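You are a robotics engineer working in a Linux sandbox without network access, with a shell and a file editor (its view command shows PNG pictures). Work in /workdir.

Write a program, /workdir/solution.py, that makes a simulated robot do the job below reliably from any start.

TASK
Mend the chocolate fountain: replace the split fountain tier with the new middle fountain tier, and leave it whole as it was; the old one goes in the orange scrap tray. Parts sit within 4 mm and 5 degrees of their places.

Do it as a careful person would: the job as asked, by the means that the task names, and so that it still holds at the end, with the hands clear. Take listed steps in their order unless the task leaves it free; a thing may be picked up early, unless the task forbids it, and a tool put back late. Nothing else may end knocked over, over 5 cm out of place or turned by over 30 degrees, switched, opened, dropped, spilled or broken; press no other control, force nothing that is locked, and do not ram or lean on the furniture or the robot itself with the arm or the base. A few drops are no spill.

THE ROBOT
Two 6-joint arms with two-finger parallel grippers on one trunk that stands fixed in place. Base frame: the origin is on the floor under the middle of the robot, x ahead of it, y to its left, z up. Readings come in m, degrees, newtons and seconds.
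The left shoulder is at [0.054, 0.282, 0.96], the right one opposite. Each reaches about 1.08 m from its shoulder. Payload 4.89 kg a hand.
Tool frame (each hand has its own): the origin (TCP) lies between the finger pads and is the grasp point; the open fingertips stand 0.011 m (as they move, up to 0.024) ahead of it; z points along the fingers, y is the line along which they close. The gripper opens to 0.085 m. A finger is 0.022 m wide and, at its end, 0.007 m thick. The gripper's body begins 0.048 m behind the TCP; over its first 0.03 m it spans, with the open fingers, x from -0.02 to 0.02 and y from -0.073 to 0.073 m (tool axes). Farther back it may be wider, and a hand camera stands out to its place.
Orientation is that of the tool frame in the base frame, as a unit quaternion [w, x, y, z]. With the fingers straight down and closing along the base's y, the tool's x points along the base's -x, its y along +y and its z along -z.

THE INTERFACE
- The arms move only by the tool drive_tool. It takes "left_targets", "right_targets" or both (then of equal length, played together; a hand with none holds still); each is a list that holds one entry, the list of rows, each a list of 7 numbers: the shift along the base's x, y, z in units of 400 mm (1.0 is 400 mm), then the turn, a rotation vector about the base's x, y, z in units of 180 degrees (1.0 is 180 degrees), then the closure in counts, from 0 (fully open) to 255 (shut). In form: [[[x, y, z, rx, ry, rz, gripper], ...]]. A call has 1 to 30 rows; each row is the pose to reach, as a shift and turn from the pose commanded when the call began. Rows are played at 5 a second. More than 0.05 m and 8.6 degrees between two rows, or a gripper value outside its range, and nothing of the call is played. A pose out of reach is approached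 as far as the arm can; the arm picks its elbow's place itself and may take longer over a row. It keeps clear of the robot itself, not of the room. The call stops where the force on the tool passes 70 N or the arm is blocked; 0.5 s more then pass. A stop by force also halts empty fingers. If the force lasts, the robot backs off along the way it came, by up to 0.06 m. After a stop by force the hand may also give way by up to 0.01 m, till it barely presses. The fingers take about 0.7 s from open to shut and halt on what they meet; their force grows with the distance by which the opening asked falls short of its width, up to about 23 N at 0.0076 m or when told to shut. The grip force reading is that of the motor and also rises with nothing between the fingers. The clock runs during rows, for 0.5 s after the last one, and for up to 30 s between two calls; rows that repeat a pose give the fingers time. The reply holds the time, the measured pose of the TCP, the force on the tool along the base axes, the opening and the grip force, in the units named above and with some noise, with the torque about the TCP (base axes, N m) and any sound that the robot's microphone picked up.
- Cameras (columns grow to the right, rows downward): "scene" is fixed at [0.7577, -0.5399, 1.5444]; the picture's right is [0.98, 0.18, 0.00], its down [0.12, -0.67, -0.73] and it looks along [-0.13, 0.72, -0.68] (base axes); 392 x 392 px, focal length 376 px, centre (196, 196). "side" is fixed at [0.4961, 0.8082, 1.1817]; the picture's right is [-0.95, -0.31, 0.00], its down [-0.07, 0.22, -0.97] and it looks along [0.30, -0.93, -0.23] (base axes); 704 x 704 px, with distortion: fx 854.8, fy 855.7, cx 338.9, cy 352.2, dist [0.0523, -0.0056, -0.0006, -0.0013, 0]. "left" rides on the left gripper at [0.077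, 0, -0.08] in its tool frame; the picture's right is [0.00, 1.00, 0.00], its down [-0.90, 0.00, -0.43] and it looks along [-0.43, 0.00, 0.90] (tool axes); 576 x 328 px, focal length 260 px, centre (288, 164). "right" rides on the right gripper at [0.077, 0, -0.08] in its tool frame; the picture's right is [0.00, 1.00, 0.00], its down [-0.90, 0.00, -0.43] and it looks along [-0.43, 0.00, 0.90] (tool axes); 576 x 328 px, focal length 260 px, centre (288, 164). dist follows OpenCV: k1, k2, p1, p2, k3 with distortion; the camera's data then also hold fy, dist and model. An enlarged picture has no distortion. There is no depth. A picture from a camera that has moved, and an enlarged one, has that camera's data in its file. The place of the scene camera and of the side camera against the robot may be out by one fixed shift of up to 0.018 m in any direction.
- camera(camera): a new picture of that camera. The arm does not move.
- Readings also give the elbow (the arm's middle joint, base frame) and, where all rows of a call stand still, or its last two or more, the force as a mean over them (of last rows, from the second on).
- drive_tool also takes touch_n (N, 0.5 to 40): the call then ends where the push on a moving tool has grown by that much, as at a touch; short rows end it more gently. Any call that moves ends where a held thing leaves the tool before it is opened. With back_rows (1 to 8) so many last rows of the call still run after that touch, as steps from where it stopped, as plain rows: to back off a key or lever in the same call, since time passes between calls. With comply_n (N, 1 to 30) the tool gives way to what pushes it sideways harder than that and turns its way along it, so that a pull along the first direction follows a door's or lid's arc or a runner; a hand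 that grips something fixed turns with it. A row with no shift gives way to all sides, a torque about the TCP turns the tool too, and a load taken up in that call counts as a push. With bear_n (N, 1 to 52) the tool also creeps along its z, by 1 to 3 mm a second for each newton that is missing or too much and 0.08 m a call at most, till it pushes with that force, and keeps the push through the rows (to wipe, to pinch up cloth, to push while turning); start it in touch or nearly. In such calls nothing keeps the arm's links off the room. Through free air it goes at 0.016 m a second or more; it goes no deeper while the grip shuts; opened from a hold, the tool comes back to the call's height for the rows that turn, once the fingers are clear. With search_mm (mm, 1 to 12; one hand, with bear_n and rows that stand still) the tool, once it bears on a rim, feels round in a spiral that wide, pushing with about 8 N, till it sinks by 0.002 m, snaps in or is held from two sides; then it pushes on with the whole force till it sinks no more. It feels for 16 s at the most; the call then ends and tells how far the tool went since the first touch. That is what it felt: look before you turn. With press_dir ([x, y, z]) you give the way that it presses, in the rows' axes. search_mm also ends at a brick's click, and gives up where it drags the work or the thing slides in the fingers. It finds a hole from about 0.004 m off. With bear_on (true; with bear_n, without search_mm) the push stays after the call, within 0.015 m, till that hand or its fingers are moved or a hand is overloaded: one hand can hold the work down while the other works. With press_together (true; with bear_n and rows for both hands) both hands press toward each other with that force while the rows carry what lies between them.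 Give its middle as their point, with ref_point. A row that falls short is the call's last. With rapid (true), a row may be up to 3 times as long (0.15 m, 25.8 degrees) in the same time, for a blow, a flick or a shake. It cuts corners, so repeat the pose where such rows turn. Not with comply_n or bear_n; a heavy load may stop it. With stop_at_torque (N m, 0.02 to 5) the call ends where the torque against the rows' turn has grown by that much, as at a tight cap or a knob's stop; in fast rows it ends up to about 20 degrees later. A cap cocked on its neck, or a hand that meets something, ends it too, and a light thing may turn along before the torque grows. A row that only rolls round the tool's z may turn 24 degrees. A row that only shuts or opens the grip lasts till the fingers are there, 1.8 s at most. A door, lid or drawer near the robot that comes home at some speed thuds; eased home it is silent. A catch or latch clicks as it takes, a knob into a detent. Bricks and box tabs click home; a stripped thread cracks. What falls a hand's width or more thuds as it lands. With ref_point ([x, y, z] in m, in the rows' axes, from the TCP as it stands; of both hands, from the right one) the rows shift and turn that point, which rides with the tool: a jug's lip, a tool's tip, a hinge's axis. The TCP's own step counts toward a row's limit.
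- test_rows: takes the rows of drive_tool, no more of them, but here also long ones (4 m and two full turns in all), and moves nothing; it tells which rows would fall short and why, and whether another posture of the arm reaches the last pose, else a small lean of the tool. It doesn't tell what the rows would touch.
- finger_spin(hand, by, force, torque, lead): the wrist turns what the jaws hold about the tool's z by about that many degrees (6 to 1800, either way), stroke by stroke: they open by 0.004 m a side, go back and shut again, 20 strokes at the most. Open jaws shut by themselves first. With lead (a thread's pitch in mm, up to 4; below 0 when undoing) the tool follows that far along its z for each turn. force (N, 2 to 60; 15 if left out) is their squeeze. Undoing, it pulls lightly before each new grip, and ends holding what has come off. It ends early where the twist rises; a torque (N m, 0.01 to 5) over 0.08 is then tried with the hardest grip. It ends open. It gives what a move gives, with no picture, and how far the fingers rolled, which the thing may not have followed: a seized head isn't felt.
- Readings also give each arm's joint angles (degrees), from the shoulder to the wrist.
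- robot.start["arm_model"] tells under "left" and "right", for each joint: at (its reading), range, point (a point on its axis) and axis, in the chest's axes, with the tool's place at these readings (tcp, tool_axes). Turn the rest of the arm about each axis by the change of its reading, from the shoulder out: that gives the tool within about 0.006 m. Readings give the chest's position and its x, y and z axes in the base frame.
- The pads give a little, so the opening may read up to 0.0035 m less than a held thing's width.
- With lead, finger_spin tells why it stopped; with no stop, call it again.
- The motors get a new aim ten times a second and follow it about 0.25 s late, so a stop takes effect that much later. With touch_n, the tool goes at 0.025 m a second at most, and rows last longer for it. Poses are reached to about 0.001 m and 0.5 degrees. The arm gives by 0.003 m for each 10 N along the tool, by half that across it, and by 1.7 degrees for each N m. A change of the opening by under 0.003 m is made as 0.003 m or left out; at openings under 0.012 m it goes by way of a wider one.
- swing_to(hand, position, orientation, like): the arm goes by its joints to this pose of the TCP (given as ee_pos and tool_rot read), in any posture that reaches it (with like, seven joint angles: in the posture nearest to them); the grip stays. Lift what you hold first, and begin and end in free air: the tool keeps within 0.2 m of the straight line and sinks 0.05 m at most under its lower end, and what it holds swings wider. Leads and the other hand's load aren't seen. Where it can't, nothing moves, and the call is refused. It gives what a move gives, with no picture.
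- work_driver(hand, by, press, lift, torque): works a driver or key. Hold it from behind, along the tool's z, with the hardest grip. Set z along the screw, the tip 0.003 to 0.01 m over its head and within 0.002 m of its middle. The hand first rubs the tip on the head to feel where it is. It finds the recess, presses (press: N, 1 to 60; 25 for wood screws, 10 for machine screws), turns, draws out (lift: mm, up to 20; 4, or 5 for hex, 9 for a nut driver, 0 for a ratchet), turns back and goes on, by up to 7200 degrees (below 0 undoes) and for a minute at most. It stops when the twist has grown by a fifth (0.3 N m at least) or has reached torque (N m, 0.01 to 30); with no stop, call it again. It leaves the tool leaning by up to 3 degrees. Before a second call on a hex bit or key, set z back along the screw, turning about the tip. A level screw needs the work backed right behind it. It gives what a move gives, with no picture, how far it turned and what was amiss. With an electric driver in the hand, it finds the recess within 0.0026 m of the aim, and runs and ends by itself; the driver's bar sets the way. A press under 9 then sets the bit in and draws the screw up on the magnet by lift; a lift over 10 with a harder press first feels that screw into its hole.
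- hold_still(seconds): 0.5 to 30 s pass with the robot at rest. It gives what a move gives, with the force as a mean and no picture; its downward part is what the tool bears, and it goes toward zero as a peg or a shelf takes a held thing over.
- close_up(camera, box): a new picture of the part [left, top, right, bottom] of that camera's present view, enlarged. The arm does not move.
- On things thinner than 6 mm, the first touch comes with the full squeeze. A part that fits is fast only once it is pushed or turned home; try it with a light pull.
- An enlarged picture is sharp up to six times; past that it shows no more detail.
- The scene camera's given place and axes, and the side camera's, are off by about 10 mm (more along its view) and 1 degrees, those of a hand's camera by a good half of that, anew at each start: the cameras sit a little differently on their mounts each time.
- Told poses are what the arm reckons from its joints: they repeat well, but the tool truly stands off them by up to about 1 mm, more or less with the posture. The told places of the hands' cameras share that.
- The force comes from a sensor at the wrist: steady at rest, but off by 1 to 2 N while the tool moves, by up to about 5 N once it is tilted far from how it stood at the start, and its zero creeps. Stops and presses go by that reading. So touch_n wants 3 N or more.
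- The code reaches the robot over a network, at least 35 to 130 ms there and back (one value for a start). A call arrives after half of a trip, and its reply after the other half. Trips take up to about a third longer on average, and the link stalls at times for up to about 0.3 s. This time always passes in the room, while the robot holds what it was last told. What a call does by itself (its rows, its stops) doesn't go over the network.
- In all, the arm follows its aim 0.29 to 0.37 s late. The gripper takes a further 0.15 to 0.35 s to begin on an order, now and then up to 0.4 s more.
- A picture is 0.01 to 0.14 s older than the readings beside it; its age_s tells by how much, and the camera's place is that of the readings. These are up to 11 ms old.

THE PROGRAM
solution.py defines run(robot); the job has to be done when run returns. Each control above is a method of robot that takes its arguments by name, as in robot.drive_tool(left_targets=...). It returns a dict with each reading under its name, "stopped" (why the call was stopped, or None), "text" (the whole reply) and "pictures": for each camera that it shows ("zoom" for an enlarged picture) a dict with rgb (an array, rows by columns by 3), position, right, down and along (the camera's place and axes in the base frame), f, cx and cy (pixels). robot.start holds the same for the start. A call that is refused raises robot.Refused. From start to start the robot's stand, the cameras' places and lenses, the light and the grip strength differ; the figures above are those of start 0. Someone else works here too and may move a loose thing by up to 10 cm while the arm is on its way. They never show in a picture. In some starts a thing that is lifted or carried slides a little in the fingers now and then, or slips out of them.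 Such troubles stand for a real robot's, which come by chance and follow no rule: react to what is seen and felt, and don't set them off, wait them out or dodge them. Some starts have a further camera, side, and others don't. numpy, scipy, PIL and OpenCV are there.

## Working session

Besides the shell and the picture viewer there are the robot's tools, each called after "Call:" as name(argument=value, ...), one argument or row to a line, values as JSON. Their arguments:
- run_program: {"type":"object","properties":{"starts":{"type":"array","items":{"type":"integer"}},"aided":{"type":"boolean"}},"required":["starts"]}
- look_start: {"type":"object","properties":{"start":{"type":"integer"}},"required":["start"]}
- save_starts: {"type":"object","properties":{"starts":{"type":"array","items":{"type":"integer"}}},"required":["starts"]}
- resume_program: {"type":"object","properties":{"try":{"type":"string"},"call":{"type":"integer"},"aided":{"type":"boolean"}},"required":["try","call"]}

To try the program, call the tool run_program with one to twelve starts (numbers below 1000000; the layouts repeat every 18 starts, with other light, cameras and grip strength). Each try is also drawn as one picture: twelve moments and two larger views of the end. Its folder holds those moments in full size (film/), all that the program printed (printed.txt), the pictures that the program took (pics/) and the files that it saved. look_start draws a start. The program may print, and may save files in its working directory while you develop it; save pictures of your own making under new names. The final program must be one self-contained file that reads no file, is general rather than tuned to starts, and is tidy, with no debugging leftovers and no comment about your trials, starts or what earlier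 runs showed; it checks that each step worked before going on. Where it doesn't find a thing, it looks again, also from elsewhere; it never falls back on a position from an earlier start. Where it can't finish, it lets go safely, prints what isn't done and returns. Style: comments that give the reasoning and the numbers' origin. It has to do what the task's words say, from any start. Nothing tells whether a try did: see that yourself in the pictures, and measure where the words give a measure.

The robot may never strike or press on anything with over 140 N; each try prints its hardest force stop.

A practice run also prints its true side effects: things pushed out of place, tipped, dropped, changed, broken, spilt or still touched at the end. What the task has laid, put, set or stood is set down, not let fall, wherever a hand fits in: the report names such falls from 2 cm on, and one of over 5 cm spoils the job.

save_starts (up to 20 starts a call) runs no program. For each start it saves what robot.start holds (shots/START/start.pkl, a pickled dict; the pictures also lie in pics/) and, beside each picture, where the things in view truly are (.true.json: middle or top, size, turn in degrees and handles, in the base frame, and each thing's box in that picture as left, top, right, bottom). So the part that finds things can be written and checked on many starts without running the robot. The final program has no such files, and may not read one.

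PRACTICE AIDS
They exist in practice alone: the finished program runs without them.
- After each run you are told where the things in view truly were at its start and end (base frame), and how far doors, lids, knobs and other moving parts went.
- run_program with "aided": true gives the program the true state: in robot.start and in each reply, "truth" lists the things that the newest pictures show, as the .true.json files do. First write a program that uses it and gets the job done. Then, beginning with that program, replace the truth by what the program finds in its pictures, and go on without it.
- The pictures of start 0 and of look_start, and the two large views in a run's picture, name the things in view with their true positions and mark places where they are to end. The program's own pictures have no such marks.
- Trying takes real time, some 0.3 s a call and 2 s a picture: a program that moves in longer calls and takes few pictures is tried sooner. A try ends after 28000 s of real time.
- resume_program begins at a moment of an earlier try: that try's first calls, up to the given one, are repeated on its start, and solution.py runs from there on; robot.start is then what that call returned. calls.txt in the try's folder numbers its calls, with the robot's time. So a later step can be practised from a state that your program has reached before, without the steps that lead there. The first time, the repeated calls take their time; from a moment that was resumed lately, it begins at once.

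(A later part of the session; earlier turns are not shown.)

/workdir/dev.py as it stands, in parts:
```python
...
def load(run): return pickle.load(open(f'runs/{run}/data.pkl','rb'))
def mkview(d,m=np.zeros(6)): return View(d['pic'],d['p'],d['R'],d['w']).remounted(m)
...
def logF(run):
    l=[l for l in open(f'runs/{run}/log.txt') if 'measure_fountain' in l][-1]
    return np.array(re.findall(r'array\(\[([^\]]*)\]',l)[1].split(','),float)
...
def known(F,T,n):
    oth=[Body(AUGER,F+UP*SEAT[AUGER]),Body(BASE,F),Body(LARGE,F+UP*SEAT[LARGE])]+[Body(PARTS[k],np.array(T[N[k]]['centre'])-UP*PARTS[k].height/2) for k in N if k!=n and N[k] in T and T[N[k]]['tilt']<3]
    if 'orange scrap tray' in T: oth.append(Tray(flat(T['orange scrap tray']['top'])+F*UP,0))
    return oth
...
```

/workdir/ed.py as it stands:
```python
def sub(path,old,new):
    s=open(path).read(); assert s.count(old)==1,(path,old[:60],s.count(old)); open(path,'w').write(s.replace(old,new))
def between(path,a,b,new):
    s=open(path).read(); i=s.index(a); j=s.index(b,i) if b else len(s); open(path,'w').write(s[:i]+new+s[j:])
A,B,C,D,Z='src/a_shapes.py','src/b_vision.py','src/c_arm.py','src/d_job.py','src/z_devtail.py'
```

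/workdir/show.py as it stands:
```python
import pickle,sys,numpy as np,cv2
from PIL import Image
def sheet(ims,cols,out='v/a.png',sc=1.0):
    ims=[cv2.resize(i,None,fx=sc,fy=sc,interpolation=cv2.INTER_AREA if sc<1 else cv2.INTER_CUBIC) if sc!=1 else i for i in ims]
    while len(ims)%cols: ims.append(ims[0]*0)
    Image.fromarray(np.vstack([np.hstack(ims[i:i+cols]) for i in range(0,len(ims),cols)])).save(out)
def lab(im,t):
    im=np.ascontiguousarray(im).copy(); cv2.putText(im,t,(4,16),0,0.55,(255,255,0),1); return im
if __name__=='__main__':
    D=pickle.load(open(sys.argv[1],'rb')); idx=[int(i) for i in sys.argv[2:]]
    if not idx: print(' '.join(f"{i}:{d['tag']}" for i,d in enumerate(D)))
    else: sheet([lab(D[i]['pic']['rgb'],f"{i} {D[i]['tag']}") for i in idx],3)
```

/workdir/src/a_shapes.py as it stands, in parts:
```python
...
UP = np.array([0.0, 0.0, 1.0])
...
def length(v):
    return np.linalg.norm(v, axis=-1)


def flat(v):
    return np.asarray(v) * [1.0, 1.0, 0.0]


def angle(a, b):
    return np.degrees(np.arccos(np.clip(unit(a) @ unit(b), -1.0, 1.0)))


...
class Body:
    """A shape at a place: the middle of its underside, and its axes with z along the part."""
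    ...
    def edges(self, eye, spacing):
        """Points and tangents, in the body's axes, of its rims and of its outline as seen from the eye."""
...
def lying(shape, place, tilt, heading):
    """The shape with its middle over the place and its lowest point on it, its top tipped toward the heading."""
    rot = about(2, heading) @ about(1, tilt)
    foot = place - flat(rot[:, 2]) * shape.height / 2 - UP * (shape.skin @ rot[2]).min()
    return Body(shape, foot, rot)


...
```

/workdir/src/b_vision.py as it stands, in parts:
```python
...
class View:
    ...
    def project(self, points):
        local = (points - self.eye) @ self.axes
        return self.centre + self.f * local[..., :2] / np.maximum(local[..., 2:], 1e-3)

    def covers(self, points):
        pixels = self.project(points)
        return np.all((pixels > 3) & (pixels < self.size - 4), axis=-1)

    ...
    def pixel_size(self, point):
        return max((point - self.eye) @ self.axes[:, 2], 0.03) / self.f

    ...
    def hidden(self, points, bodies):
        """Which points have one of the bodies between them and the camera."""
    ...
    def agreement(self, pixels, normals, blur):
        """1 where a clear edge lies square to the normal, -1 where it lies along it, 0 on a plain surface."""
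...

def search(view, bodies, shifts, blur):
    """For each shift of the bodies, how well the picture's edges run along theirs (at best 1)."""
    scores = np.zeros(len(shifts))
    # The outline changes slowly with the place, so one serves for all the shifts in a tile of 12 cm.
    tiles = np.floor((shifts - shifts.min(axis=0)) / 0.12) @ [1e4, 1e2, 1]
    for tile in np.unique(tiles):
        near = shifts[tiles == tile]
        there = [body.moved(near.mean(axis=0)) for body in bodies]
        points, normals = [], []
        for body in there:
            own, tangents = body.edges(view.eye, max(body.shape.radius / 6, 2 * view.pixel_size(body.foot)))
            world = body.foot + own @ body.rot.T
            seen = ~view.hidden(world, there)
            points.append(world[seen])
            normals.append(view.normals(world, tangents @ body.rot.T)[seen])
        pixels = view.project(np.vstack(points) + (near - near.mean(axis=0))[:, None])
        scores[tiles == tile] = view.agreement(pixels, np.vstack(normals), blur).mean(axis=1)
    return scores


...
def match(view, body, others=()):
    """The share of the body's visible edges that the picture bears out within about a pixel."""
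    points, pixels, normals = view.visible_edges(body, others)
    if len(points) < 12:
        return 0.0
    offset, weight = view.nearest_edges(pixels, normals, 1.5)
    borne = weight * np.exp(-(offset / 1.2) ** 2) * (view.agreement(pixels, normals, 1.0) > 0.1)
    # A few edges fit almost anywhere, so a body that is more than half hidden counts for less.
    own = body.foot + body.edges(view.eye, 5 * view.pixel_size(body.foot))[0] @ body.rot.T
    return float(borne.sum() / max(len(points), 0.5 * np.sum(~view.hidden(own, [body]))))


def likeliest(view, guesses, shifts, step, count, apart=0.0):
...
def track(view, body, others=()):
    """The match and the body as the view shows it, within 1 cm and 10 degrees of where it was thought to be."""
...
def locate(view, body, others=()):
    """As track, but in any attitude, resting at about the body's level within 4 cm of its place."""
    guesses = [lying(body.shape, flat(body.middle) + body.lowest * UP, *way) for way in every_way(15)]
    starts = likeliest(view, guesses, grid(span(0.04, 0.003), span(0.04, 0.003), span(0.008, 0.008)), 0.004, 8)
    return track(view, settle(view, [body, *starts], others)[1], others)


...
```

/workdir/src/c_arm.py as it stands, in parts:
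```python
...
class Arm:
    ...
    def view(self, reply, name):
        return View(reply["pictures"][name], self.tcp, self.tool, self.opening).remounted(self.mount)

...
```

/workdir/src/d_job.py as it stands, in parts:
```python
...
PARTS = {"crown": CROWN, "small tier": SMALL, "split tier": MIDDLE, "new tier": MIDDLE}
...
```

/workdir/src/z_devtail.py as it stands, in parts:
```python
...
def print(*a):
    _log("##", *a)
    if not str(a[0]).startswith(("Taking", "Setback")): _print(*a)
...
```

```bash
cd /workdir; ls runs; python3 story.py 013
```

```text
002_start0
003_start0
004_start1
005_start10
005_start11
005_start2
005_start3
005_start4
005_start5
005_start6
005_start7
005_start8
005_start9
006_start0
006_start1
006_start2
006_start3
006_start4
006_start6
007_start0
007_start1
007_start11
007_start12
007_start13
007_start14
007_start2
007_start3
007_start4
007_start5
007_start6
007_start8
008_start0
009_start0
010_start10
010_start18
010_start19
010_start20
010_start21
010_start22
010_start6
010_start7
010_start8
010_start9
011_start23
011_start24
011_start25
012_start26
012_start27
012_start28
012_start29
012_start30
012_start31
012_start32
012_start33
013_start34
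013_start35
013_start36
013_start37
013_start38
013_start39
013_start40
013_start41
013_start34
   48.6 ## DROP at [0.718 0.2461 0.8221] crown.
   61.0 #28 crown True m0.69 [700 162 764] t179 TRUE [702 162 765] t180
   99.4 ## DROP at [ 0.8732 -0.2115 0.8453] split tier.
   112 confirm split tier far #40 near #43 False [ 831 -159 781] t140 TRUE [ 887 -196 792] t14
   118 confirm split tier far #41 near #45 False [691 204 797] t100 TRUE [ 887 -196 792] t14
   122 confirm split tier far #42 near #47 False [711 136 781] t140 TRUE [ 887 -196 792] t14
   132 #55 split tier True m0.73 [ 887 -195 792] t13.8 TRUE [ 887 -196 792] t14
   132 plan split tier -> [ 875 -213 779] t0.0 open 0.085 slant 60 at [ 0.8849 -0.1999 0.8172] z [ 0.71 -0.36 -0.6 ] x [-0.41 0.49 -0.77]
   227 plan crown -> [719 245 775] t80.0 open 0.085 slant 120 at [0.6909 0.1596 0.7736] z [ 0.84 0.22 -0.5 ] x [0.48 0.13 0.87]
   247 left [] [0.6925 0.1597 0.8319] [0.1, 0.2, -0.7] 0.0444
   247 ## it slipped out of the fingers. crown.
   264 #79 crown True m0.68 [700 164 764] t179 TRUE [702 164 765] t180
   291 plan crown -> [719 245 775] t80.0 open 0.085 slant 120 at [0.6924 0.1707 0.7737] z [ 0.69 -0.53 -0.5 ] x [ 0.4 -0.3 0.87]
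   310 ## DROP at [0.6956 0.1721 0.8965] crown.
   325 #91 crown True m0.70 [702 163 764] t179 TRUE [703 163 765] t180
   352 plan crown -> [719 245 775] t80.0 open 0.085 slant 120 at [0.6928 0.16 0.7737] z [ 0.8 0.33 -0.5 ] x [0.46 0.19 0.87]
   377 load #94 m0.65 held [-17.2 -0.9 24.5] slant 124 [716 245 816 ] t84.6 TRUE [719 246 816] t80
013_start35
   111 ## DROP at [0.7541 0.0234 1.0683] new tier.
   204 ## DROP at [0.7435 0.2702 1.0026] crown.
   216 #53 crown True m0.82 [742 205 770] t41.6 TRUE [742 205 770] t41
   244 ## there is no room to take the crown.
   376 ## Stopping: too many steps have failed.
013_start36
   49.6 left [] [0.8388 0.2211 1.0526] [0.4, -0.3, -0.8] 0.044
   49.6 ## it slipped out of the fingers. crown.
   93.0 ## DROP at [0.7784 0.3718 0.8778] small tier.
   170 ## DROP at [0.838 0.2207 1.0723] new tier.
   182 #44 new tier True m0.65 [757 53.8 778] t123 TRUE [758 53. 779] t124
   209 plan new tier -> [749 515 780 ] t123 open 0.085 slant 105 at [0.7604 0.0699 0.7819] z [-0.03 -0.32 -0.95] x [-0.17 -0.93 0.32]
   228 ## DROP at [0.7547 0.1888 1.0547] new tier.
   330 #60 crown True m0.71 [722 345 779] t11.2 TRUE [720 345 765] t0
   347 #63 crown True m0.73 [723 346 778] t11.0 TRUE [720 345 765] t0
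   355 ## the crown does not stay in its place.
   391 #66 crown True m0.72 [723 345 778] t11.1 TRUE [720 345 765] t0
   408 #69 crown True m0.70 [720 345 779] t11.3 TRUE [720 345 765] t0
   416 ## the crown does not stay in its place.
   465 left ['heard: thud'] [0.7654 0.297 1.0489] [0.0, -0.3, -1.0] 0.0448
   465 ## it slipped out of the fingers. crown.
   477 #81 crown True m0.66 [735 257 766] t179 TRUE [737 257 765] t180
   506 plan crown -> [719 345 775] t80.0 open 0.085 slant 120 at [0.7275 0.2639 0.7755] z [ 0.69 -0.53 -0.49] x [ 0.39 -0.3 0.87]
   528 ## the arm did not get where it was sent.
   528 ## Stopping: too many steps have failed.
   539 feel True short [ 0.2 0.3 44.5]
013_start37
   116 ## DROP at [ 0.7508 -0.0305 0.8931] new tier.
   152 #34 new tier True m0.69 [711 -24.2 775] t0.2 TRUE [702 -12. 776] t0
   199 ## DROP at [0.825 0.1608 1.0697] small tier.
   269 #51 crown True m0.70 [760 241 772] t11.4 TRUE [720 244 765] t0
   288 #54 crown True m0.71 [734 247 777 ] t11.4 TRUE [720 244 765] t0
   295 ## the crown does not stay in its place.
   331 #57 crown True m0.69 [724 250 778] t11.3 TRUE [720 244 765] t0
   347 #60 crown True m0.70 [723 249 779] t11.3 TRUE [720 244 765] t0
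   355 ## the crown does not stay in its place.
   392 #63 crown True m0.70 [721 249 780] t11.5 TRUE [720 244 765] t0
   408 #66 crown True m0.70 [733 247 777] t11.4 TRUE [720 244 765] t0
   416 ## the crown does not stay in its place.
   454 #69 crown True m0.69 [728 249 778] t11.4 TRUE [720 244 765] t0
   473 #72 crown True m0.69 [728 257 778 ] t11.2 TRUE [720 244 765] t0
   480 ## the crown does not stay in its place.
   516 #75 crown True m0.69 [762 247 772] t11.6 TRUE [720 244 765] t0
   532 #78 crown True m0.70 [726 249 777] t11.2 TRUE [720 244 765] t0
   539 ## the crown does not stay in its place.
   575 #81 crown True m0.71 [724 250 778] t11.3 TRUE [720 244 765] t0
   595 #84 crown True m0.71 [725 249 777] t11.1 TRUE [720 244 765] t0
   602 ## the crown does not stay in its place.
   602 ## Stopping: too many steps have failed.
013_start38
   94.4 ## DROP at [0.8571 0.0039 1.0693] split tier.
   106 #35 split tier True m0.64 [961 -32.9 786] t23.9 TRUE [962 -33. 787] t24
   106 plan split tier -> [ 877 -164 780] t0.0 open 0.085 slant 60 at [ 0.9683 -0.0372 0.8109] z [ 0.61 0.01 -0.79] x [-0.78 0.2 -0.6 ]
   122 ## DROP at [ 0.9034 -0.1234 0.8741] split tier.
   138 #47 split tier True m0.65 [953 -57. 789] t17.0 TRUE [954 -57. 790] t17
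   203 ## DROP at [0.7757 0.0604 1.0692] new tier.
   256 feel True short [ -0.3 0.2 100]
   258 feel True short [ 1.5 -0.3 100]
   305 #69 crown True m0.72 [731 294 773] t10.2 TRUE [721 295 765] t0
   321 #72 crown True m0.73 [735 292 772] t10.2 TRUE [721 295 765] t0
   329 ## the crown does not stay in its place.
   364 #75 crown True m0.75 [739 292 771] t10.1 TRUE [721 295 765] t0
   381 #78 crown True m0.76 [738 292 771] t10.1 TRUE [721 295 765] t0
   388 ## the crown does not stay in its place.
   428 #81 crown True m0.77 [741 292 770] t9.9 TRUE [721 295 765] t0
   446 #84 crown True m0.75 [738 292 771] t10.1 TRUE [721 295 765] t0
   453 ## the crown does not stay in its place.
   486 #87 crown True m0.74 [733 294 772] t10.2 TRUE [721 295 765] t0
   503 #90 crown True m0.75 [732 294 773] t10.2 TRUE [721 295 765] t0
   510 ## the crown does not stay in its place.
   546 #93 crown True m0.73 [736 293 772] t10.2 TRUE [721 295 765] t0
   560 #96 crown True m0.75 [729 294 774 ] t10.3 TRUE [721 295 765] t0
   568 ## the crown does not stay in its place.
   568 ## Stopping: too many steps have failed.
013_start39
   67.5 ## DROP at [0.7828 0.3671 1.0088] small tier.
   88.0 ## DROP at [0.8565 0.0459 0.9442] split tier.
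   102 #37 split tier True m0.82 [868 38. 790] t17.7 TRUE [869 38. 791] t18
   207 ## DROP at [0.7427 0.3219 0.9846] crown.
   220 ## the arm did not get where it was sent.
   278 ## Stopping: too many steps have failed.
013_start40
   87.7 ## DROP at [ 0.8736 -0.2157 0.8457] split tier.
   100 #34 split tier True m0.67 [ 797 -209 823] t48.8 TRUE [ 890 -202 780] t0
   100 plan split tier -> [ 875 -216 780] t0.0 open 0.085 slant 60 at [ 0.8156 -0.2079 0.8422] z [ 0.08 -0.53 -0.85] x [-0.91 0.3 -0.27]
   105 #35 split tier True m0.73 [ 925 -116 813] t40.8 TRUE [ 890 -202 780] t0
   105 plan split tier -> [ 875 -216 784] t123 open 0.085 slant 75 at [ 0.9331 -0.1162 0.8276] z [ 0.56 -0.13 -0.82] x [ 0.83 -0.03 0.56]
   108 ## the arm did not get where it was sent.
   111 plan split tier -> [ 875 -216 784] t123 open 0.085 slant 75 at [ 0.9331 -0.1162 0.8276] z [ 0.56 -0.13 -0.82] x [ 0.83 -0.03 0.56]
   112 ## the arm did not get where it was sent.
   122 ## Stopping: too many steps have failed.
013_start41
   110 left [] [ 0.7227 -0.029 0.8631] [-2.0, -0.5, -1.0] 0.0281
   110 ## it slipped out of the fingers. new tier.
   157 ## DROP at [ 0.7226 -0.0286 0.8628] new tier.
   205 ## DROP at [0.7531 0.0214 1.0255] new tier.
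   299 ## DROP at [0.7771 0.2344 1.0546] crown.
```

```bash
cd /workdir && cat t16.py t17.py t14.py t15.py; nproc
```

```text
from dev import *
N={"crown":"fountain crown","small tier":"small fountain tier","split tier":"split fountain tier","new tier":"middle fountain tier"}
def cases(pat):
    for f in sorted(glob.glob(f'runs/{pat}*/log.txt')):
        run=f.split('/')[1]; D=None; seen=set()
        for l in open(f):
            m=re.search(r'(?:look_for_fallen|guess_fallen) #(\d+) \(#(\d+)\) (\w+(?: tier)?)',l)
            if m:
                D=D or load(run); i,e,n=int(m[1]),int(m[2]),m[3]; T=D[min(i+3,len(D)-1)]['truth']
                key=(n,tuple(T[N[n]]['centre']),e)
                if key in seen: continue
                seen.add(key); yield run,logF(run),D,i,e,n,T
if __name__=='__main__':
  ims=[]
  for run,F,D,i,e,n,T in cases('012'):
    v,ref=mkview(D[i],D[i]['m']),mkview(D[e],D[e]['m']); C=np.array(T[N[n]]['centre'])
    known=[Body(PARTS[k],np.array(T[N[k]]['centre'])-UP*PARTS[k].height/2) for k in N if k!=n and T[N[k]]['tilt']<15]
    out=f"{run[9:]} #{i} {n} t{T[N[n]]['tilt']} {((C-F)*100).round()} vis{v.shows(C+circle(.03,0,12),[Body(BASE,F)]).mean():.1f}"
    P=F+grid(span(.36,.004),span(.6,.004),[0.]); P[length(P-F)<BASE.radius]+=.08*UP; P=P[v.shows(P+.025*UP)]
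    w=v.since(ref,known+fountain(F)[1:]); Q=P[w.sample(cv2.blur(w.heeded*1.,(13,13)),P+.025*UP)>.6]
    t0=time.time()
    B=likeliest(w,[lying(PARTS[n],np.zeros(3),*a) for a in every_way(20)],Q,.004,3,apart=.05)
    for b in B:
        out+=f" {'*' if length(b.middle-C)<.03 else ''}{search(w,[b],np.zeros((1,3)),1.2)[0]:.2f}"
    im=(v.rgb*(0.45+0.55*w.heeded[...,None])).astype(np.uint8)
    for k,b in enumerate(B): cv2.putText(im,str(k),tuple(v.project(b.middle).astype(int)+[-5,5]),0,.6,(0,255,0),2)
    ims.append(lab(im,run[9:]))
    print(out,len(Q),f'{time.time()-t0:.0f}s')
  sheet(ims[:1]+ims[5:6]+ims[7:8]+ims[10:],3,sc=.9)
# effect of the new match / model on accepted sightings, and the tint
from t16 import *
for f in sorted(glob.glob('runs/012*/log.txt')):
    run=f.split('/')[1]; D=load(run); F=logF(run); out=[]
    for l in open(f):
        m=re.search(r'recognise #(\d+) (\w+(?: tier)?) True m([\d.]+) \[([^\]]*)\] t([\d.]+) TRUE \[([^\]]*)\] t(\d+)',l)
        if not m: continue
        a,b=np.array(m[4].split(),float)/1e3,np.array(m[6].split(),float)/1e3
        if length(a-b)>.005 or int(m[7])>3: continue
        d=D[int(m[1])]; v=mkview(d,d['m']); n=m[2]; T=d['truth']
        oth=[Body(BASE,F),Body(LARGE,F+UP*SEAT[LARGE])]+[Body(PARTS[k],np.array(T[N[k]]['centre'])-UP*PARTS[k].height/2) for k in N if k!=n and N[k] in T and T[N[k]]['tilt']<3 and length(np.array(T[N[k]]['centre'])-b)>.02]
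        if 'orange scrap tray' in T: oth.append(Tray(flat(T['orange scrap tray']['top'])+F*UP,0))
        s,bb=track(v,Body(PARTS[n],a-UP*PARTS[n].height/2),oth)
        if s<.6 or abs(s-float(m[3]))>.08: out.append(f"#{m[1]} {n[:5]} {m[3]}>{s:.2f}")
    print(run,out)
from dev import *
import types,multiprocessing as mp
S=pickle.load(open('shots/0/start.pkl','rb'))
def mk(fy,state):
    j=Job(types.SimpleNamespace(start=S)); F=j.foot=np.array([.84,fy,.749]); j.tray=Tray(F+[.035,-.335,0],0.)
    j.parts={'crown':Body(CROWN,F+[-.12,.125,0]),'small tier':Body(SMALL,F+[-.095,.24,0]),'split tier':Body(MIDDLE,F+[.035,-.335,.004]),'new tier':Body(MIDDLE,F+[-.115,-.2,0])}
    for n in state: j.parts[n]=j.seat(n)
    j.places=(F+grid(span(.25,.005),span(.5,.005),[0.])).reshape(101,-1,3); d=j.places-F
    plain=(d[...,0]>-.185)&(d[...,0]<.105)&(abs(d[...,1])<.41)&(length(d-[.06,-.16,0])>.025)&(length(d-[-.115,-.2,0])>.06)&(length(d)>.1)
    j.room=cv2.distanceTransform(np.pad(plain,1).astype(np.uint8),cv2.DIST_L2,5)[1:-1,1:-1]*.005
    return j
if __name__=='__main__':
    for sh in (CROWN,SMALL,MIDDLE): print(len(list(holds(sh))))
    j=mk(.17,['new tier']); t=time.time()
    for c,o,h in holds(SMALL): j.best_pose('small tier',j.parts['small tier'],o,h)
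    print(time.time()-t, mp.cpu_count())
from t14 import *
STATE={'crown':['new tier','small tier'],'small tier':['new tier'],'new tier':[],'split tier':[]}
def chain(a):
    name,off,tilt,hd=a; j=mk(.17,STATE[name]); sh=PARTS[name]
    if name=='split tier': pass
    j.parts[name]=lying(sh,j.foot+off,tilt,hd)
    b=j.parts[name]
    for o in j.bodies(without=name):
        if o.contains(b.foot+sh.skin@b.rot.T).any(): return '.'
    for k in range(1,5):
        try: t,*r=j.plan(name,j.targets(name))
        except Setback: return 'X' if k==1 else 'x'
        if j.on_fountain(t) or (name=='split tier' and j.tray.holds(t)): return str(k)
        if abs(angle(t.axis,UP)-80)<1: t=lying(sh,flat(t.middle)+j.foot*UP,51,np.degrees(np.arctan2(t.axis[1],t.axis[0])))
        j.parts[name]=t
    return 'L'
if __name__=='__main__':
  with mp.Pool(2) as P:
    for name,tilts,r in (('small tier',(0,111),.125),('new tier',(0,123),.14),('crown',(0,51,180),.108)):
        if len(sys.argv)>1 and name[0] not in sys.argv[1]: continue
        offs=[np.array([r*np.cos(a),r*np.sin(a),0]) for a in np.radians([180,135,90,45,0,-90])]+[np.array(o) for o in ([-.12,.3,0],[.02,.25,0],[.2,.3,-.009])]
        print(name,[tuple((o[:2]*100).round().astype(int).tolist()) for o in offs])
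        for tilt in tilts:
            H=range(0,360,45) if 0<tilt<180 else [0]
            print(f'{tilt:4d}',' '.join(''.join(P.map(chain,[(name,o,tilt,h) for h in H])).ljust(8) for o in offs),flush=True)
2
```

```bash
cd /workdir && cat > e1.py <<'EOF'
from ed import *
sub(B,'''def search(view, bodies, shifts, blur):''','''def sparseness(pixels):
    """A weight for each point of an outline; a rim seen edge-on would else count one edge of the picture many times."""
    return 1 / np.exp(-(length(pixels[:, None] - pixels) / 3.0) ** 2).sum(axis=1)


def search(view, bodies, shifts, blur):''')
sub(B,'''        scores[tiles == tile] = view.agreement(pixels, np.vstack(normals), blur).mean(axis=1)
''','''        weights = sparseness(pixels[len(near) // 2])
        scores[tiles == tile] = view.agreement(pixels, np.vstack(normals), blur) @ weights / weights.sum()
''')
sub(B,'''    own = body.foot + body.edges(view.eye, 5 * view.pixel_size(body.foot))[0] @ body.rot.T
    return float(borne.sum() / max(len(points), 0.5 * np.sum(~view.hidden(own, [body]))))
''','''    own = body.foot + body.edges(view.eye, 5 * view.pixel_size(body.foot))[0] @ body.rot.T
    weights, whole = sparseness(pixels), sparseness(view.project(own[~view.hidden(own, [body])])).sum()
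    return float(borne @ weights / max(weights.sum(), 0.5 * whole))
''')
EOF
cp -r src src_v2; python3 e1.py
cat > t18.py <<'EOF'
# for all logged sightings of upright parts: true score vs best false score from locate
from dev import *
import multiprocessing as mp
def work(f):
    run=f.split('/')[1]; D=load(run); F=logF(run); out=[]
    for l in open(f):
        m=re.search(r'recognise #(\d+) (\w+(?: tier)?) (True|False) m([\d.]+) \[([^\]]*)\] t([\d.]+) TRUE \[([^\]]*)\] t(\d+)',l)
        if not m: continue
        a,b=np.array(m[5].split(),float)/1e3,np.array(m[7].split(),float)/1e3
        if int(m[8])>2: continue
        d=D[int(m[1])]; v=mkview(d,d['m']); n=m[2]; T=d['truth']
        if length(flat(b-F))<.03: continue
        if not v.covers(b): continue
        oth=known(F,T,n); t=Body(PARTS[n],b-UP*PARTS[n].height/2)
        s,bb=track(v,t,oth)
        if s<.75:
            s2,b2=locate(v,t,oth)
            bad=length(b2.middle-b)>.006 or angle(b2.axis,UP)>5
            out.append((run,int(m[1]),n,float(m[4]),s,length(bb.middle-b),s2,bad,angle(b2.axis,UP),b2.lowest-F[2]))
        else: out.append((run,int(m[1]),n,float(m[4]),s,length(bb.middle-b),0,False,0,0))
    return out
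if __name__=='__main__':
    with mp.Pool(2) as P: R=sum(P.map(work,sorted(sum([glob.glob(f'runs/{a}*/log.txt') for a in sys.argv[1:]],[]))),[])
    pickle.dump(R,open('t18.pkl','wb'))
    for n in PARTS:
        s=np.array([r[4] for r in R if r[2]==n]); print(n,len(s),np.percentile(s,[0,5,25,50,75,100]).round(2))
    for r in R:
        if r[7] or r[4]<.56 or r[5]>.004: print(r[0],r[1],r[2],f'old{r[3]:.2f} true{r[4]:.2f} err{r[5]*1e3:.0f} loc{r[6]:.2f} {r[7]} t{r[8]:.0f} z{r[9]*1e3:.0f}')
EOF
export OMP_NUM_THREADS=1; time python3 t18.py 013
```

```text
crown 99 [0.59 0.6  0.66 0.7  0.74 0.9 ]
small tier 25 [0.65 0.65 0.68 0.76 0.79 0.87]
split tier 12 [0.54 0.59 0.69 0.72 0.77 0.78]
new tier 45 [0.6  0.63 0.71 0.76 0.82 0.9 ]
013_start37 34 new tier old0.69 true0.69 err15 loc0.69 True t0 z-1
013_start40 27 split tier old0.20 true0.54 err4 loc0.53 False t1 z2
real	3m21.347s
user	5m57.484s
sys	0m21.217s
```

```bash
cd /workdir && grep -A32 "DROP" runs/013_start40/log.txt | cut -c1-260 | head -40; tail -25 runs/013_start40/calls.txt | cut -c1-200
```

```text
  87.7 ## DROP at [ 0.8736 -0.2157  0.8457]
  87.7 ## Setback: dropped on purpose.
  93.0 recognise #27 split tier False m0.20 [814.8 134.2 931. ] t8.2 TRUE [ 890. -202.  780.] t0 0.0s
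  93.0 look_over_fountain auger TRUE [840. 120. 911.] t0 0.6s
  95.5 recognise #29 split tier False m0.38 [886.2 -23.  776.6] t0.3 TRUE [ 890. -202.  780.] t0 0.0s
  95.5 look_for_standing #28 split tier 0.6s
  95.5 guess_fallen #28 (#11) split tier [('[ 835.8 -152.6  807.2] t80.0', 30), ('[ 875.8 -212.6  782.6] t120.0', 31), ('[719.8 279.4 782.6] t120.0', 32)] TRUE [ 890. -202.  780.] t0 1.0s
 100.2 recognise #34 split tier True m0.67 [ 797.7 -209.5  823.8] t48.8 TRUE [ 890. -202.  780.] t0 0.0s
 100.2 confirm split tier far #30 near #33 True [ 835.8 -152.6  807.2] t80.0 TRUE [ 890. -202.  780.] t0 2.9s
 100.2 ## Taking the split tier.
 100.2 plan split tier -> [ 875.6 -216.6  780.3] t0.0 open 0.085 slant 60 at [ 0.8156 -0.2079  0.8422] z [ 0.08 -0.53 -0.85] x [-0.91  0.3  -0.27] 0.5s
 105.7 recognise #35 split tier True m0.73 [ 925.  -116.6  813.7] t40.8 TRUE [ 890. -202.  780.] t0 0.0s
 105.7 plan split tier -> [ 875.6 -216.6  784.1] t123.0 open 0.085 slant 75 at [ 0.9331 -0.1162  0.8276] z [ 0.56 -0.13 -0.82] x [ 0.83 -0.03  0.56] 0.5s
 108.8 ## Setback: the arm did not get where it was sent.
 111.0 look_over_fountain auger TRUE [840. 120. 911.] t0 0.0s
 111.0 ## Taking the split tier.
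 111.0 plan split tier -> [ 875.6 -216.6  784.1] t123.0 open 0.085 slant 75 at [ 0.9331 -0.1162  0.8276] z [ 0.56 -0.13 -0.82] x [ 0.83 -0.03  0.56] 0.5s
 112.4 ## Setback: the arm did not get where it was sent.
 114.7 ## Setback: the arm did not get where it was sent.
 116.5 ## Setback: the arm did not get where it was sent.
 118.4 ## Setback: the arm did not get where it was sent.
 120.4 ## Setback: the arm did not get where it was sent.
 122.2 ## Setback: the arm did not get where it was sent.
 122.2 ## Stopping: too many steps have failed.
 124.1 ## Not done: the new tier is not on its seat; the small tier is not on its seat; the crown is not on its seat; the split tier is not in the tray.
68 95.9 s close_up
69 97.3 s close_up
70 97.3 s close_up
71 97.4 s close_up
72 100.2 s drive_tool
73 100.3 s camera
74 102.3 s close_up
75 105.7 s drive_tool
76 105.8 s camera
77 108.8 s drive_tool
78 109.8 s drive_tool
79 111.0 s drive_tool
80 112.4 s drive_tool
81 113.4 s drive_tool
82 114.7 s drive_tool
83 115.7 s drive_tool
84 116.5 s drive_tool
85 117.5 s drive_tool
86 118.4 s drive_tool
87 119.4 s drive_tool
88 120.4 s drive_tool
89 121.4 s drive_tool
90 122.2 s drive_tool
91 123.3 s drive_tool
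92 124.1 s drive_tool
```

```bash
cd /workdir && tail -22 runs/013_start39/log.txt | cut -c1-260; echo; tail -14 runs/013_start36/log.txt | cut -c1-260; ls runs/013_start39; grep -n "" runs/013_start39/calls.txt | tail -50 | cut -c1-150
```

```text
 226.4 look_over_fountain auger TRUE [840. 220. 911.] t0 0.6s
 229.1 look_for_standing #61 crown 0.8s
 229.1 guess_fallen #61 (#11) crown [('[ 892.  -339.8  770.2] t40.0', 63), ('[ 888.  -231.8  770.2] t40.0', 64), ('[748.  288.2 772.9] t60.0', 65)] TRUE [761. 298. 769.] t51 1.4s
 235.3 ## Setback: the arm did not get where it was sent.
 240.8 recognise #67 crown False m0.16 [ 820.1  209.2 1009.1] t1.5 TRUE [761. 298. 769.] t51 0.0s
 240.8 look_over_fountain auger TRUE [840. 220. 911.] t0 0.5s
 243.4 look_for_standing #68 crown 0.9s
 243.4 guess_fallen #68 (#11) crown [('[ 892.  -339.8  770.2] t40.0', 70), ('[ 888.  -227.8  770.2] t40.0', 71), ('[748.  288.2 772.9] t60.0', 72)] TRUE [761. 298. 769.] t51 1.5s
 249.9 ## Setback: the arm did not get where it was sent.
 255.4 recognise #74 crown False m0.18 [ 816.4  209.4 1009.7] t3.2 TRUE [761. 298. 769.] t51 0.0s
 255.4 look_over_fountain auger TRUE [840. 220. 911.] t0 0.6s
 258.1 look_for_standing #75 crown 0.8s
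 258.1 guess_fallen #75 (#11) crown [('[ 892.  -339.8  770.2] t40.0', 77), ('[ 896.  -167.8  770.2] t40.0', 78), ('[748.  288.2 772.9] t60.0', 79)] TRUE [761. 298. 769.] t51 1.3s
 264.2 ## Setback: the arm did not get where it was sent.
 269.8 recognise #81 crown False m0.18 [ 820.2  209.4 1009.8] t2.4 TRUE [761. 298. 769.] t51 0.0s
 269.8 look_over_fountain auger TRUE [840. 220. 911.] t0 0.5s
 272.4 recognise #83 crown False m0.26 [ 890.9 -310.6  766.6] t1.5 TRUE [761. 298. 769.] t51 0.0s
 272.4 look_for_standing #82 crown 0.7s
 272.4 guess_fallen #82 (#11) crown [('[ 892.  -339.8  770.2] t40.0', 84), ('[ 892.  -227.8  770.2] t40.0', 85), ('[748.  288.2 772.9] t60.0', 86)] TRUE [761. 298. 769.] t51 1.4s
 278.6 ## Setback: the arm did not get where it was sent.
 278.6 ## Stopping: too many steps have failed.
 281.0 ## Not done: the crown is not on its seat.

 472.9 guess_fallen #75 (#11) crown [('[735.9 256.3 765.3] t180.0', 77), ('[ 931.9 -107.7  770. ] t40.0', 78), ('[ 899.9 -171.7  770. ] t40.0', 79)] TRUE [737. 257. 765.] t180 1.3s
 477.9 recognise #81 crown True m0.66 [735.9 257.5 766.7] t179.3 TRUE [737. 257. 765.] t180 0.0s
 477.9 confirm crown far #77 near #80 True [735.9 256.3 765.3] t180.0 TRUE [737. 257. 765.] t180 3.1s
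 477.9 ## Taking the crown.
 506.1 right_auger auger TRUE [840. 220. 911.] t0 0.1s
 506.1 plan crown -> [719.9 345.3 775.9] t80.0 open 0.085 slant 120 at [0.7275 0.2639 0.7755] z [ 0.69 -0.53 -0.49] x [ 0.39 -0.3   0.87] 0.9s
 511.4 recognise #82 crown True m0.57 [736.1 257.4 766.9] t179.5 TRUE [737. 257. 765.] t180 0.0s
 518.4 feel False short [ 0.5 -0.6  0.7] 0.0s
 518.4 recognise #83 crown True m0.68 [736.4 256.8 765.8] t178.8 TRUE [737. 257. 765.] t180 0.0s
 528.8 ## Setback: the arm did not get where it was sent.
 528.8 ## Stopping: too many steps have failed.
 539.2   stop: stopped in row 15 (left hand): the force on the tool changed by as muc [] [0.7219 0.3365 0.7938] [0.8, 0.9, 1.3] 0.0536
 539.2 feel True short [ 0.2  0.3 44.5] 0.0s
 542.1 ## Not done: the crown is not on its seat.
calls.txt
data.pkl
film
film.png
log.txt
pics
printed.txt
solution.py
147:147 222.0 s drive_tool
148:148 223.3 s drive_tool
149:149 226.4 s drive_tool
150:150 226.5 s camera
151:151 226.6 s close_up
152:152 229.1 s drive_tool
153:153 229.2 s camera
154:154 229.7 s close_up
155:155 231.5 s close_up
156:156 231.6 s close_up
157:157 231.7 s close_up
158:158 235.3 s drive_tool
159:159 236.4 s drive_tool
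160:160 237.7 s drive_tool
161:161 240.8 s drive_tool
162:162 240.9 s camera
163:163 241.0 s close_up
164:164 243.4 s drive_tool
165:165 243.5 s camera
166:166 244.0 s close_up
167:167 246.1 s close_up
168:168 246.2 s close_up
169:169 246.2 s close_up
170:170 249.9 s drive_tool
171:171 251.0 s drive_tool
172:172 252.3 s drive_tool
173:173 255.4 s drive_tool
174:174 255.5 s camera
175:175 255.6 s close_up
176:176 258.1 s drive_tool
177:177 258.1 s camera
178:178 258.6 s close_up
179:179 260.4 s close_up
180:180 260.5 s close_up
181:181 260.6 s close_up
182:182 264.2 s drive_tool
183:183 265.3 s drive_tool
184:184 266.6 s drive_tool
185:185 269.8 s drive_tool
186:186 269.9 s camera
187:187 269.9 s close_up
188:188 272.4 s drive_tool
189:189 272.4 s camera
190:190 272.9 s close_up
191:191 274.8 s close_up
192:192 274.8 s close_up
193:193 274.9 s close_up
194:194 278.6 s drive_tool
195:195 279.7 s drive_tool
196:196 281.0 s drive_tool
```

```bash
cd /workdir && python3 -c "
import pickle,numpy as np
S=pickle.load(open('shots/0/start.pkl','rb'))
m=S['arm_model']['left']
for k,v in m.items(): print(k,np.round(v,3).tolist())
print(S.keys())
"; cat explib.py | head -60; grep -n "" runs/013_start36/calls.txt | tail -14
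```

```text
at [2.59, -5.39, 0.0, 80.45, 75.13, 90.02, 2.51]
range [[-170.0, 170.0], [-95.0, 112.0], [0.0, 0.0], [2.0, 164.0], [-66.0, 273.0], [-170.0, 170.0], [-175.0, 175.0]]
point [[0.06, 0.42, 0.0], [0.054, 0.282, 0.0], [0.054, 0.282, 0.0], [0.02, 0.415, 0.423], [0.398, 0.398, 0.524], [0.392, 0.271, 0.524], [0.492, 0.266, 0.424]]
axis [[0.0, 0.0, -1.0], [0.045, 0.999, 0.0], [0.0, 0.0, 0.0], [0.045, 0.999, 0.0], [-0.045, -0.999, 0.0], [0.999, -0.045, 0.001], [-0.001, -0.0, 1.0]]
import numpy as np, pickle
from scipy.spatial.transform import Rotation as Rot
np.set_printoptions(precision=4,suppress=True,linewidth=160)
DOWN=np.array([[-1,0,0],[0,1,0],[0,0,-1.]])
def att(tilt,az=0,roll=0):
    return (Rot.from_euler('z',az,degrees=True)*Rot.from_euler('y',-tilt,degrees=True)).as_matrix()@DOWN@Rot.from_euler('z',roll,degrees=True).as_matrix()
def proj(p,X):
    d=np.array(X)-p['position']; z=d@p['along']
    return np.array([p['cx']+p['f']*(d@p['right'])/z, p['cy']+p['f']*(d@p['down'])/z])
class Arm:
    def __init__(s,robot,h):
        s.robot=robot; s.h=h; s.r=robot.start; s.g=0 if s.r[h+'_width']>0.08 else 255
    @property
    def p(s): return np.array(s.r[s.h+'_ee_pos'])
    @property
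    def R(s):
        q=s.r[s.h+'_tool_rot']; return Rot.from_quat([q[1],q[2],q[3],q[0]]).as_matrix()
    def rep(s,tag=''):
        r=s.r;h=s.h
        print(tag,'t',r['time'],'p',s.p,'F',r[h+'_force'],'M',r[h+'_moment'],'w',r[h+'_width'],r[h+'_gripper_force'],'stop',r['stopped'],'pics',list(r.get('pictures',{})),'J',r[h+'_joint angles'])
        extra=[l for l in r['text'].split('\n') if not l.startswith(('left_','right_','time','chest'))]
        if extra: print('   ',extra)
    def move(s,p=None,R=None,g=None,step=0.04,hold=0,tag='',**kw):
        p=s.p if p is None else np.array(p,float); R=s.R if R is None else R
        if g is not None: s.g=g
        while True:
            d=p-s.p; w=Rot.from_matrix(R@s.R.T).as_rotvec(degrees=True)
            n=max(1,int(np.ceil(max(np.linalg.norm(d)/step,np.linalg.norm(w)/8))))
            m=min(n,30-hold)
            rows=[[*(d*k/n/0.4),*(w*k/n/180),s.g] for k in range(1,m+1)]
            if m==n: rows+=[rows[-1]]*hold
            s.r=getattr(s.robot,'drive_tool')(**{s.h+'_targets':[[[float(v) for v in r] for r in rows]]},**kw)
            if m==n or s.r['stopped']: break
        s.rep(tag)
        return s.r
    def grip(s,g,tag='grip'):
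        s.g=g
        s.r=s.robot.drive_tool(**{s.h+'_targets':[[[0,0,0,0,0,0,g]]*3]}); s.rep(tag)
    def pic(s): 
        r=s.robot.camera(camera=s.h); return r['pictures'][s.h]
def zoom(robot,cam,pic,X,half):
    u=proj(pic,X); z=(np.array(X)-pic['position'])@pic['along']; h=half*pic['f']/z
    H,W=pic['rgb'].shape[:2]
    r=robot.close_up(camera=cam,box=[max(0,int(u[0]-h)),max(0,int(u[1]-h)),min(W,int(u[0]+h)),min(H,int(u[1]+h))])
    return r['pictures']['zoom']
def truth(r):
    for t in r.get('truth',[]): print('     T',{k:v for k,v in t.items() if k in('name','centre','yaw','tilt','top')})
265:265 511.4 s drive_tool
266:266 511.5 s camera
267:267 518.4 s drive_tool
268:268 518.5 s camera
269:269 522.8 s drive_tool
270:270 524.0 s drive_tool
271:271 525.3 s drive_tool
272:272 528.8 s drive_tool
273:273 529.9 s drive_tool
274:274 534.6 s drive_tool
275:275 535.5 s drive_tool
276:276 539.2 s drive_tool
277:277 540.8 s drive_tool
278:278 542.1 s drive_toolTraceback (most recent call last):
  File "<string>", line 5, in <module>
    for k,v in m.items(): print(k,np.round(v,3).tolist())
                                  ~~~~~~~~^^^^^
    return _wrapfunc(a, 'round', decimals=decimals, out=out)
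    return _wrapit(obj, method, *args, **kwds)
    result = getattr(arr, method)(*args, **kwds)
numpy._core._exceptions._UFuncOutputCastingError: Cannot cast ufunc 'multiply' output from dtype('float64') to dtype('bool') with casting rule 'same_kind'
```

```bash
cd /workdir && cat > solution.py <<'EOF'
def run(robot):
    print("\n".join(l for l in robot.start["text"].split("\n") if not l.startswith(("right_","chest"))))
EOF
```

```text
(no output)
```

Call:
resume_program(
  try="013_start40",
  call=77,
)

```text
start 40: the program ran to its end; ended at 109 s after 0 calls; force stops 0; side effects: none; picture: runs/014_start40/film.png
truly, at the start (base frame, m): large fountain tier middle [0.84, 0.12, 0.868], turned -90.0 degrees; middle fountain tier middle [0.725, -0.08, 0.776], turned -90.0 degrees; small fountain tier middle [0.84, 0.12, 0.96], turned -90.0 degrees; fountain auger middle [0.84, 0.12, 0.911], turned -90.0 degrees; fountain crown middle [0.84, 0.12, 0.995], turned -90.0 degrees; split fountain tier middle [0.84, 0.12, 0.914], turned -90.0 degrees; orange scrap tray top [0.875, -0.215, 0.753], turned -90.0 degrees
truly, at the end (base frame, m): large fountain tier middle [0.84, 0.12, 0.868], turned -90.0 degrees; middle fountain tier middle [0.725, -0.08, 0.776], turned -90.0 degrees; small fountain tier middle [0.765, 0.355, 0.776], turned -67.0 degrees; fountain auger middle [0.84, 0.12, 0.911], turned -90.0 degrees; fountain crown middle [0.721, 0.245, 0.765], turned -75.0 degrees; split fountain tier middle [0.89, -0.202, 0.78], turned -89.0 degrees; orange scrap tray top [0.875, -0.215, 0.753], turned -90.0 degrees; scrap tray middle [0.875, -0.215, 0.763], turned -90.0 degrees; chocolate fountain base middle [0.84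, 0.12, 0.799], turned -90.0 degrees; fountain kit board middle [0.8, 0.12, 0.759], turned -90.0 degrees; confetti tube middle [1.02, -0.474, 0.845], turned -95.0 degrees
time: 108.8
left_ee_pos: [0.8339, -0.1514, 0.896]
left_tool_rot: [0.107, 0.572, 0.807, -0.099]
left_force: [0.9, 0.4, 0.3]
left_moment: [-0.05, 0.12, -0.02]
left_width: 0.0852
left_gripper_force: 0.0
left_joint angles: [25.1, 77.2, 0.0, 4.7, 92.2, 76.7, -44.3]
left_elbow: [0.4321, 0.2381, 1.0538]
left hand out of reach, approached as far as the arm can: row 7 (row 7: joint 3 at its end (1 is at the shoulder); short by 0.003 m and 4.0 degrees)
left joints allow a turn about the tool's z of: [130.0, -220.0]
```

Call:
resume_program(
  try="013_start39",
  call=158,
)

```text
start 39: the program ran to its end; ended at 235 s after 0 calls; force stops 0; side effects: none; picture: runs/015_start39/film.png
truly, at the start (base frame, m): large fountain tier middle [0.84, 0.22, 0.868], turned -90.0 degrees; middle fountain tier middle [0.725, 0.02, 0.776], turned -90.0 degrees; small fountain tier middle [0.84, 0.22, 0.96], turned -90.0 degrees; fountain auger middle [0.84, 0.22, 0.911], turned -90.0 degrees; fountain crown middle [0.84, 0.22, 0.995], turned -90.0 degrees; split fountain tier middle [0.84, 0.22, 0.914], turned -90.0 degrees; orange scrap tray top [0.875, -0.115, 0.753], turned -90.0 degrees
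truly, at the end (base frame, m): large fountain tier middle [0.84, 0.22, 0.868], turned -90.0 degrees; middle fountain tier middle [0.841, 0.22, 0.914], turned -76.0 degrees; small fountain tier middle [0.84, 0.22, 0.96], turned -74.0 degrees; fountain auger middle [0.84, 0.22, 0.911], turned -90.0 degrees; fountain crown middle [0.761, 0.298, 0.769], turned -105.0 degrees; split fountain tier middle [0.876, -0.116, 0.78], turned -95.0 degrees; orange scrap tray top [0.875, -0.115, 0.753], turned -90.0 degrees; scrap tray middle [0.875, -0.115, 0.763], turned -90.0 degrees; confetti tube middle [1.02, -0.374, 0.845], turned -95.0 degrees; confetti tube middle [1.025, -0.457, 0.845], turned -88.0 degrees; confetti tube middle [1.021, -0.537, 0.845], turned -93.0 degrees
time: 235.3
left_ee_pos: [0.7507, -0.2613, 0.9413]
left_tool_rot: [0.203, 0.012, 0.979, 0.0]
left_force: [0.4, 0.8, 1.4]
left_moment: [-0.06, 0.12, -0.01]
left_width: 0.0851
left_gripper_force: 0.1
left_joint angles: [40.3, 77.3, 0.0, 1.1, 96.8, 104.7, 36.5]
left_elbow: [0.3721, 0.1471, 1.053]
left hand out of reach, approached as far as the arm can: row 14 (row 14: joint 3 at its end (1 is at the shoulder); short by 0.045 m and 1.0 degrees)
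left joints allow a turn about the tool's z of: [210.0, -130.0]
```

Call:
resume_program(
  try="013_start36",
  call=272,
)

```text
start 36: the program ran to its end; ended at 529 s after 0 calls; force stops 0; side effects: wk crown is still touched; wk crown was dropped, not set down; wk tier middle was dropped, not set down; wk tier small was dropped, not set down; picture: runs/016_start36/film.png
truly, at the start (base frame, m): large fountain tier middle [0.84, 0.22, 0.868], turned -90.0 degrees; middle fountain tier middle [0.725, 0.02, 0.776], turned -90.0 degrees; small fountain tier middle [0.84, 0.22, 0.96], turned -90.0 degrees; fountain auger middle [0.84, 0.22, 0.911], turned -90.0 degrees; fountain crown middle [0.84, 0.22, 0.995], turned -90.0 degrees; split fountain tier middle [0.84, 0.22, 0.914], turned -90.0 degrees; orange scrap tray top [0.875, -0.115, 0.753], turned -90.0 degrees
truly, at the end (base frame, m): large fountain tier middle [0.84, 0.22, 0.868], turned -90.0 degrees; middle fountain tier middle [0.84, 0.22, 0.914], turned -25.0 degrees; small fountain tier middle [0.84, 0.22, 0.96], turned -86.0 degrees; fountain auger middle [0.84, 0.22, 0.911], turned -90.0 degrees; fountain crown middle [0.72, 0.281, 1.011], turned 85.0 degrees; split fountain tier middle [0.874, -0.117, 0.78], turned -105.0 degrees; orange scrap tray top [0.875, -0.115, 0.753], turned -90.0 degrees; chocolate fountain base middle [0.84, 0.22, 0.799], turned -90.0 degrees; fountain kit board middle [0.8, 0.22, 0.759], turned -90.0 degrees
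time: 528.8
left_ee_pos: [0.71, 0.2939, 1.0136]
left_tool_rot: [0.126, 0.423, -0.54, 0.717]
left_force: [2.6, 3.0, -1.5]
left_moment: [-0.14, -0.07, -0.45]
left_width: 0.0541
left_gripper_force: 23.2
left_joint angles: [-23.5, 52.2, 0.0, 88.2, 266.8, 5.8, 174.5]
left_elbow: [0.3711, 0.5471, 1.2209]
left hand out of reach, approached as far as the arm can: row 13 (row 13: joint 6 at its end (1 is at the shoulder); short by 0.005 m and 6.0 degrees)
left joints allow a turn about the tool's z of: [350.0, 0.0]
```

```bash
cd /workdir && cat > t19.py <<'EOF'
# replay confirm cases: near view locate + close view track
from dev import *
import multiprocessing as mp
def work(f):
    run=f.split('/')[1]; D=load(run); F=logF(run); out=[]
    for l in open(f):
        m=re.search(r'confirm (\w+(?: tier)?) far #(\d+) near #(\d+) (True|False) \[([^\]]*)\] t([\d.]+) TRUE \[([^\]]*)\] t(\d+)',l)
        if not m: continue
        n=m[1]; a,b=np.array(m[5].split(),float)/1e3,np.array(m[7].split(),float)/1e3
        far,near,close=[mkview(D[i],D[i]['m']) for i in (int(m[2]),int(m[3]),int(m[3])+1)]; T=D[int(m[3])]['truth']
        oth=known(F,T,n); start=lying(PARTS[n],flat(a)+F*UP,float(m[6]),0)
        s,bb=locate(near,start,oth); s2,b2=track(close,bb,oth); s3,b3=track(far,b2,oth)
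        out.append(f"{run} #{m[3]} {n[:5]} was {m[4]} guess off {length(a-b)*1e3:.0f} | near {s:.2f} close {s2:.2f} far {s3:.2f} err {length(b2.middle-b)*1e3:.0f} t{angle(b2.axis,UP):.0f}/{m[8]} low {(b2.lowest-F[2])*1e3:.0f} fardiff {length(b3.middle-b2.middle)*1e3:.0f} {angle(b3.axis,b2.axis):.0f}")
    return out
if __name__=='__main__':
    with mp.Pool(2) as P: print('\n'.join(sum(P.map(work,sorted(sum([glob.glob(f'runs/{a}*/log.txt') for a in sys.argv[1:]],[]))),[])))
EOF
export OMP_NUM_THREADS=1; time python3 t19.py 013
```

```text
013_start34 #27 crown was True guess off 3 | near 0.69 close 0.70 far 0.63 err 1 t180/180 low -0 fardiff 1 1
013_start34 #43 split was False guess off 68 | near 0.75 close 0.76 far 0.29 err 1 t14/14 low 4 fardiff 5 1
013_start34 #45 split was False guess off 446 | near 0.31 close 0.25 far 0.10 err 444 t29/14 low -11 fardiff 15 11
013_start34 #47 split was False guess off 377 | near 0.32 close 0.25 far 0.15 err 374 t32/14 low -12 fardiff 14 11
013_start34 #54 split was True guess off 1 | near 0.71 close 0.74 far 0.72 err 1 t14/14 low 4 fardiff 1 0
013_start34 #78 crown was True guess off 3 | near 0.69 close 0.69 far 0.63 err 1 t180/180 low -0 fardiff 0 1
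013_start34 #90 crown was True guess off 2 | near 0.71 close 0.70 far 0.63 err 1 t180/180 low -0 fardiff 0 0
013_start35 #52 crown was True guess off 3 | near 0.85 close 0.84 far 0.94 err 1 t42/41 low 0 fardiff 1 0
013_start36 #43 new t was True guess off 42 | near 0.61 close 0.68 far 0.65 err 1 t124/124 low -1 fardiff 3 0
013_start36 #80 crown was True guess off 1 | near 0.61 close 0.67 far 0.62 err 2 t179/180 low 1 fardiff 1 1
013_start38 #34 split was True guess off 47 | near 0.67 close 0.67 far 0.68 err 1 t24/24 low -9 fardiff 1 0
013_start38 #46 split was True guess off 7 | near 0.66 close 0.68 far 0.70 err 1 t17/17 low -1 fardiff 3 0
013_start39 #36 split was True guess off 6 | near 0.78 close 0.82 far 0.82 err 0 t18/18 low -1 fardiff 1 0
013_start40 #33 split was True guess off 78 | near 0.78 close 0.73 far 0.42 err 1 t0/0 low 3 fardiff 5 2
real	0m21.816s
user	0m38.671s
sys	0m1.159s
```

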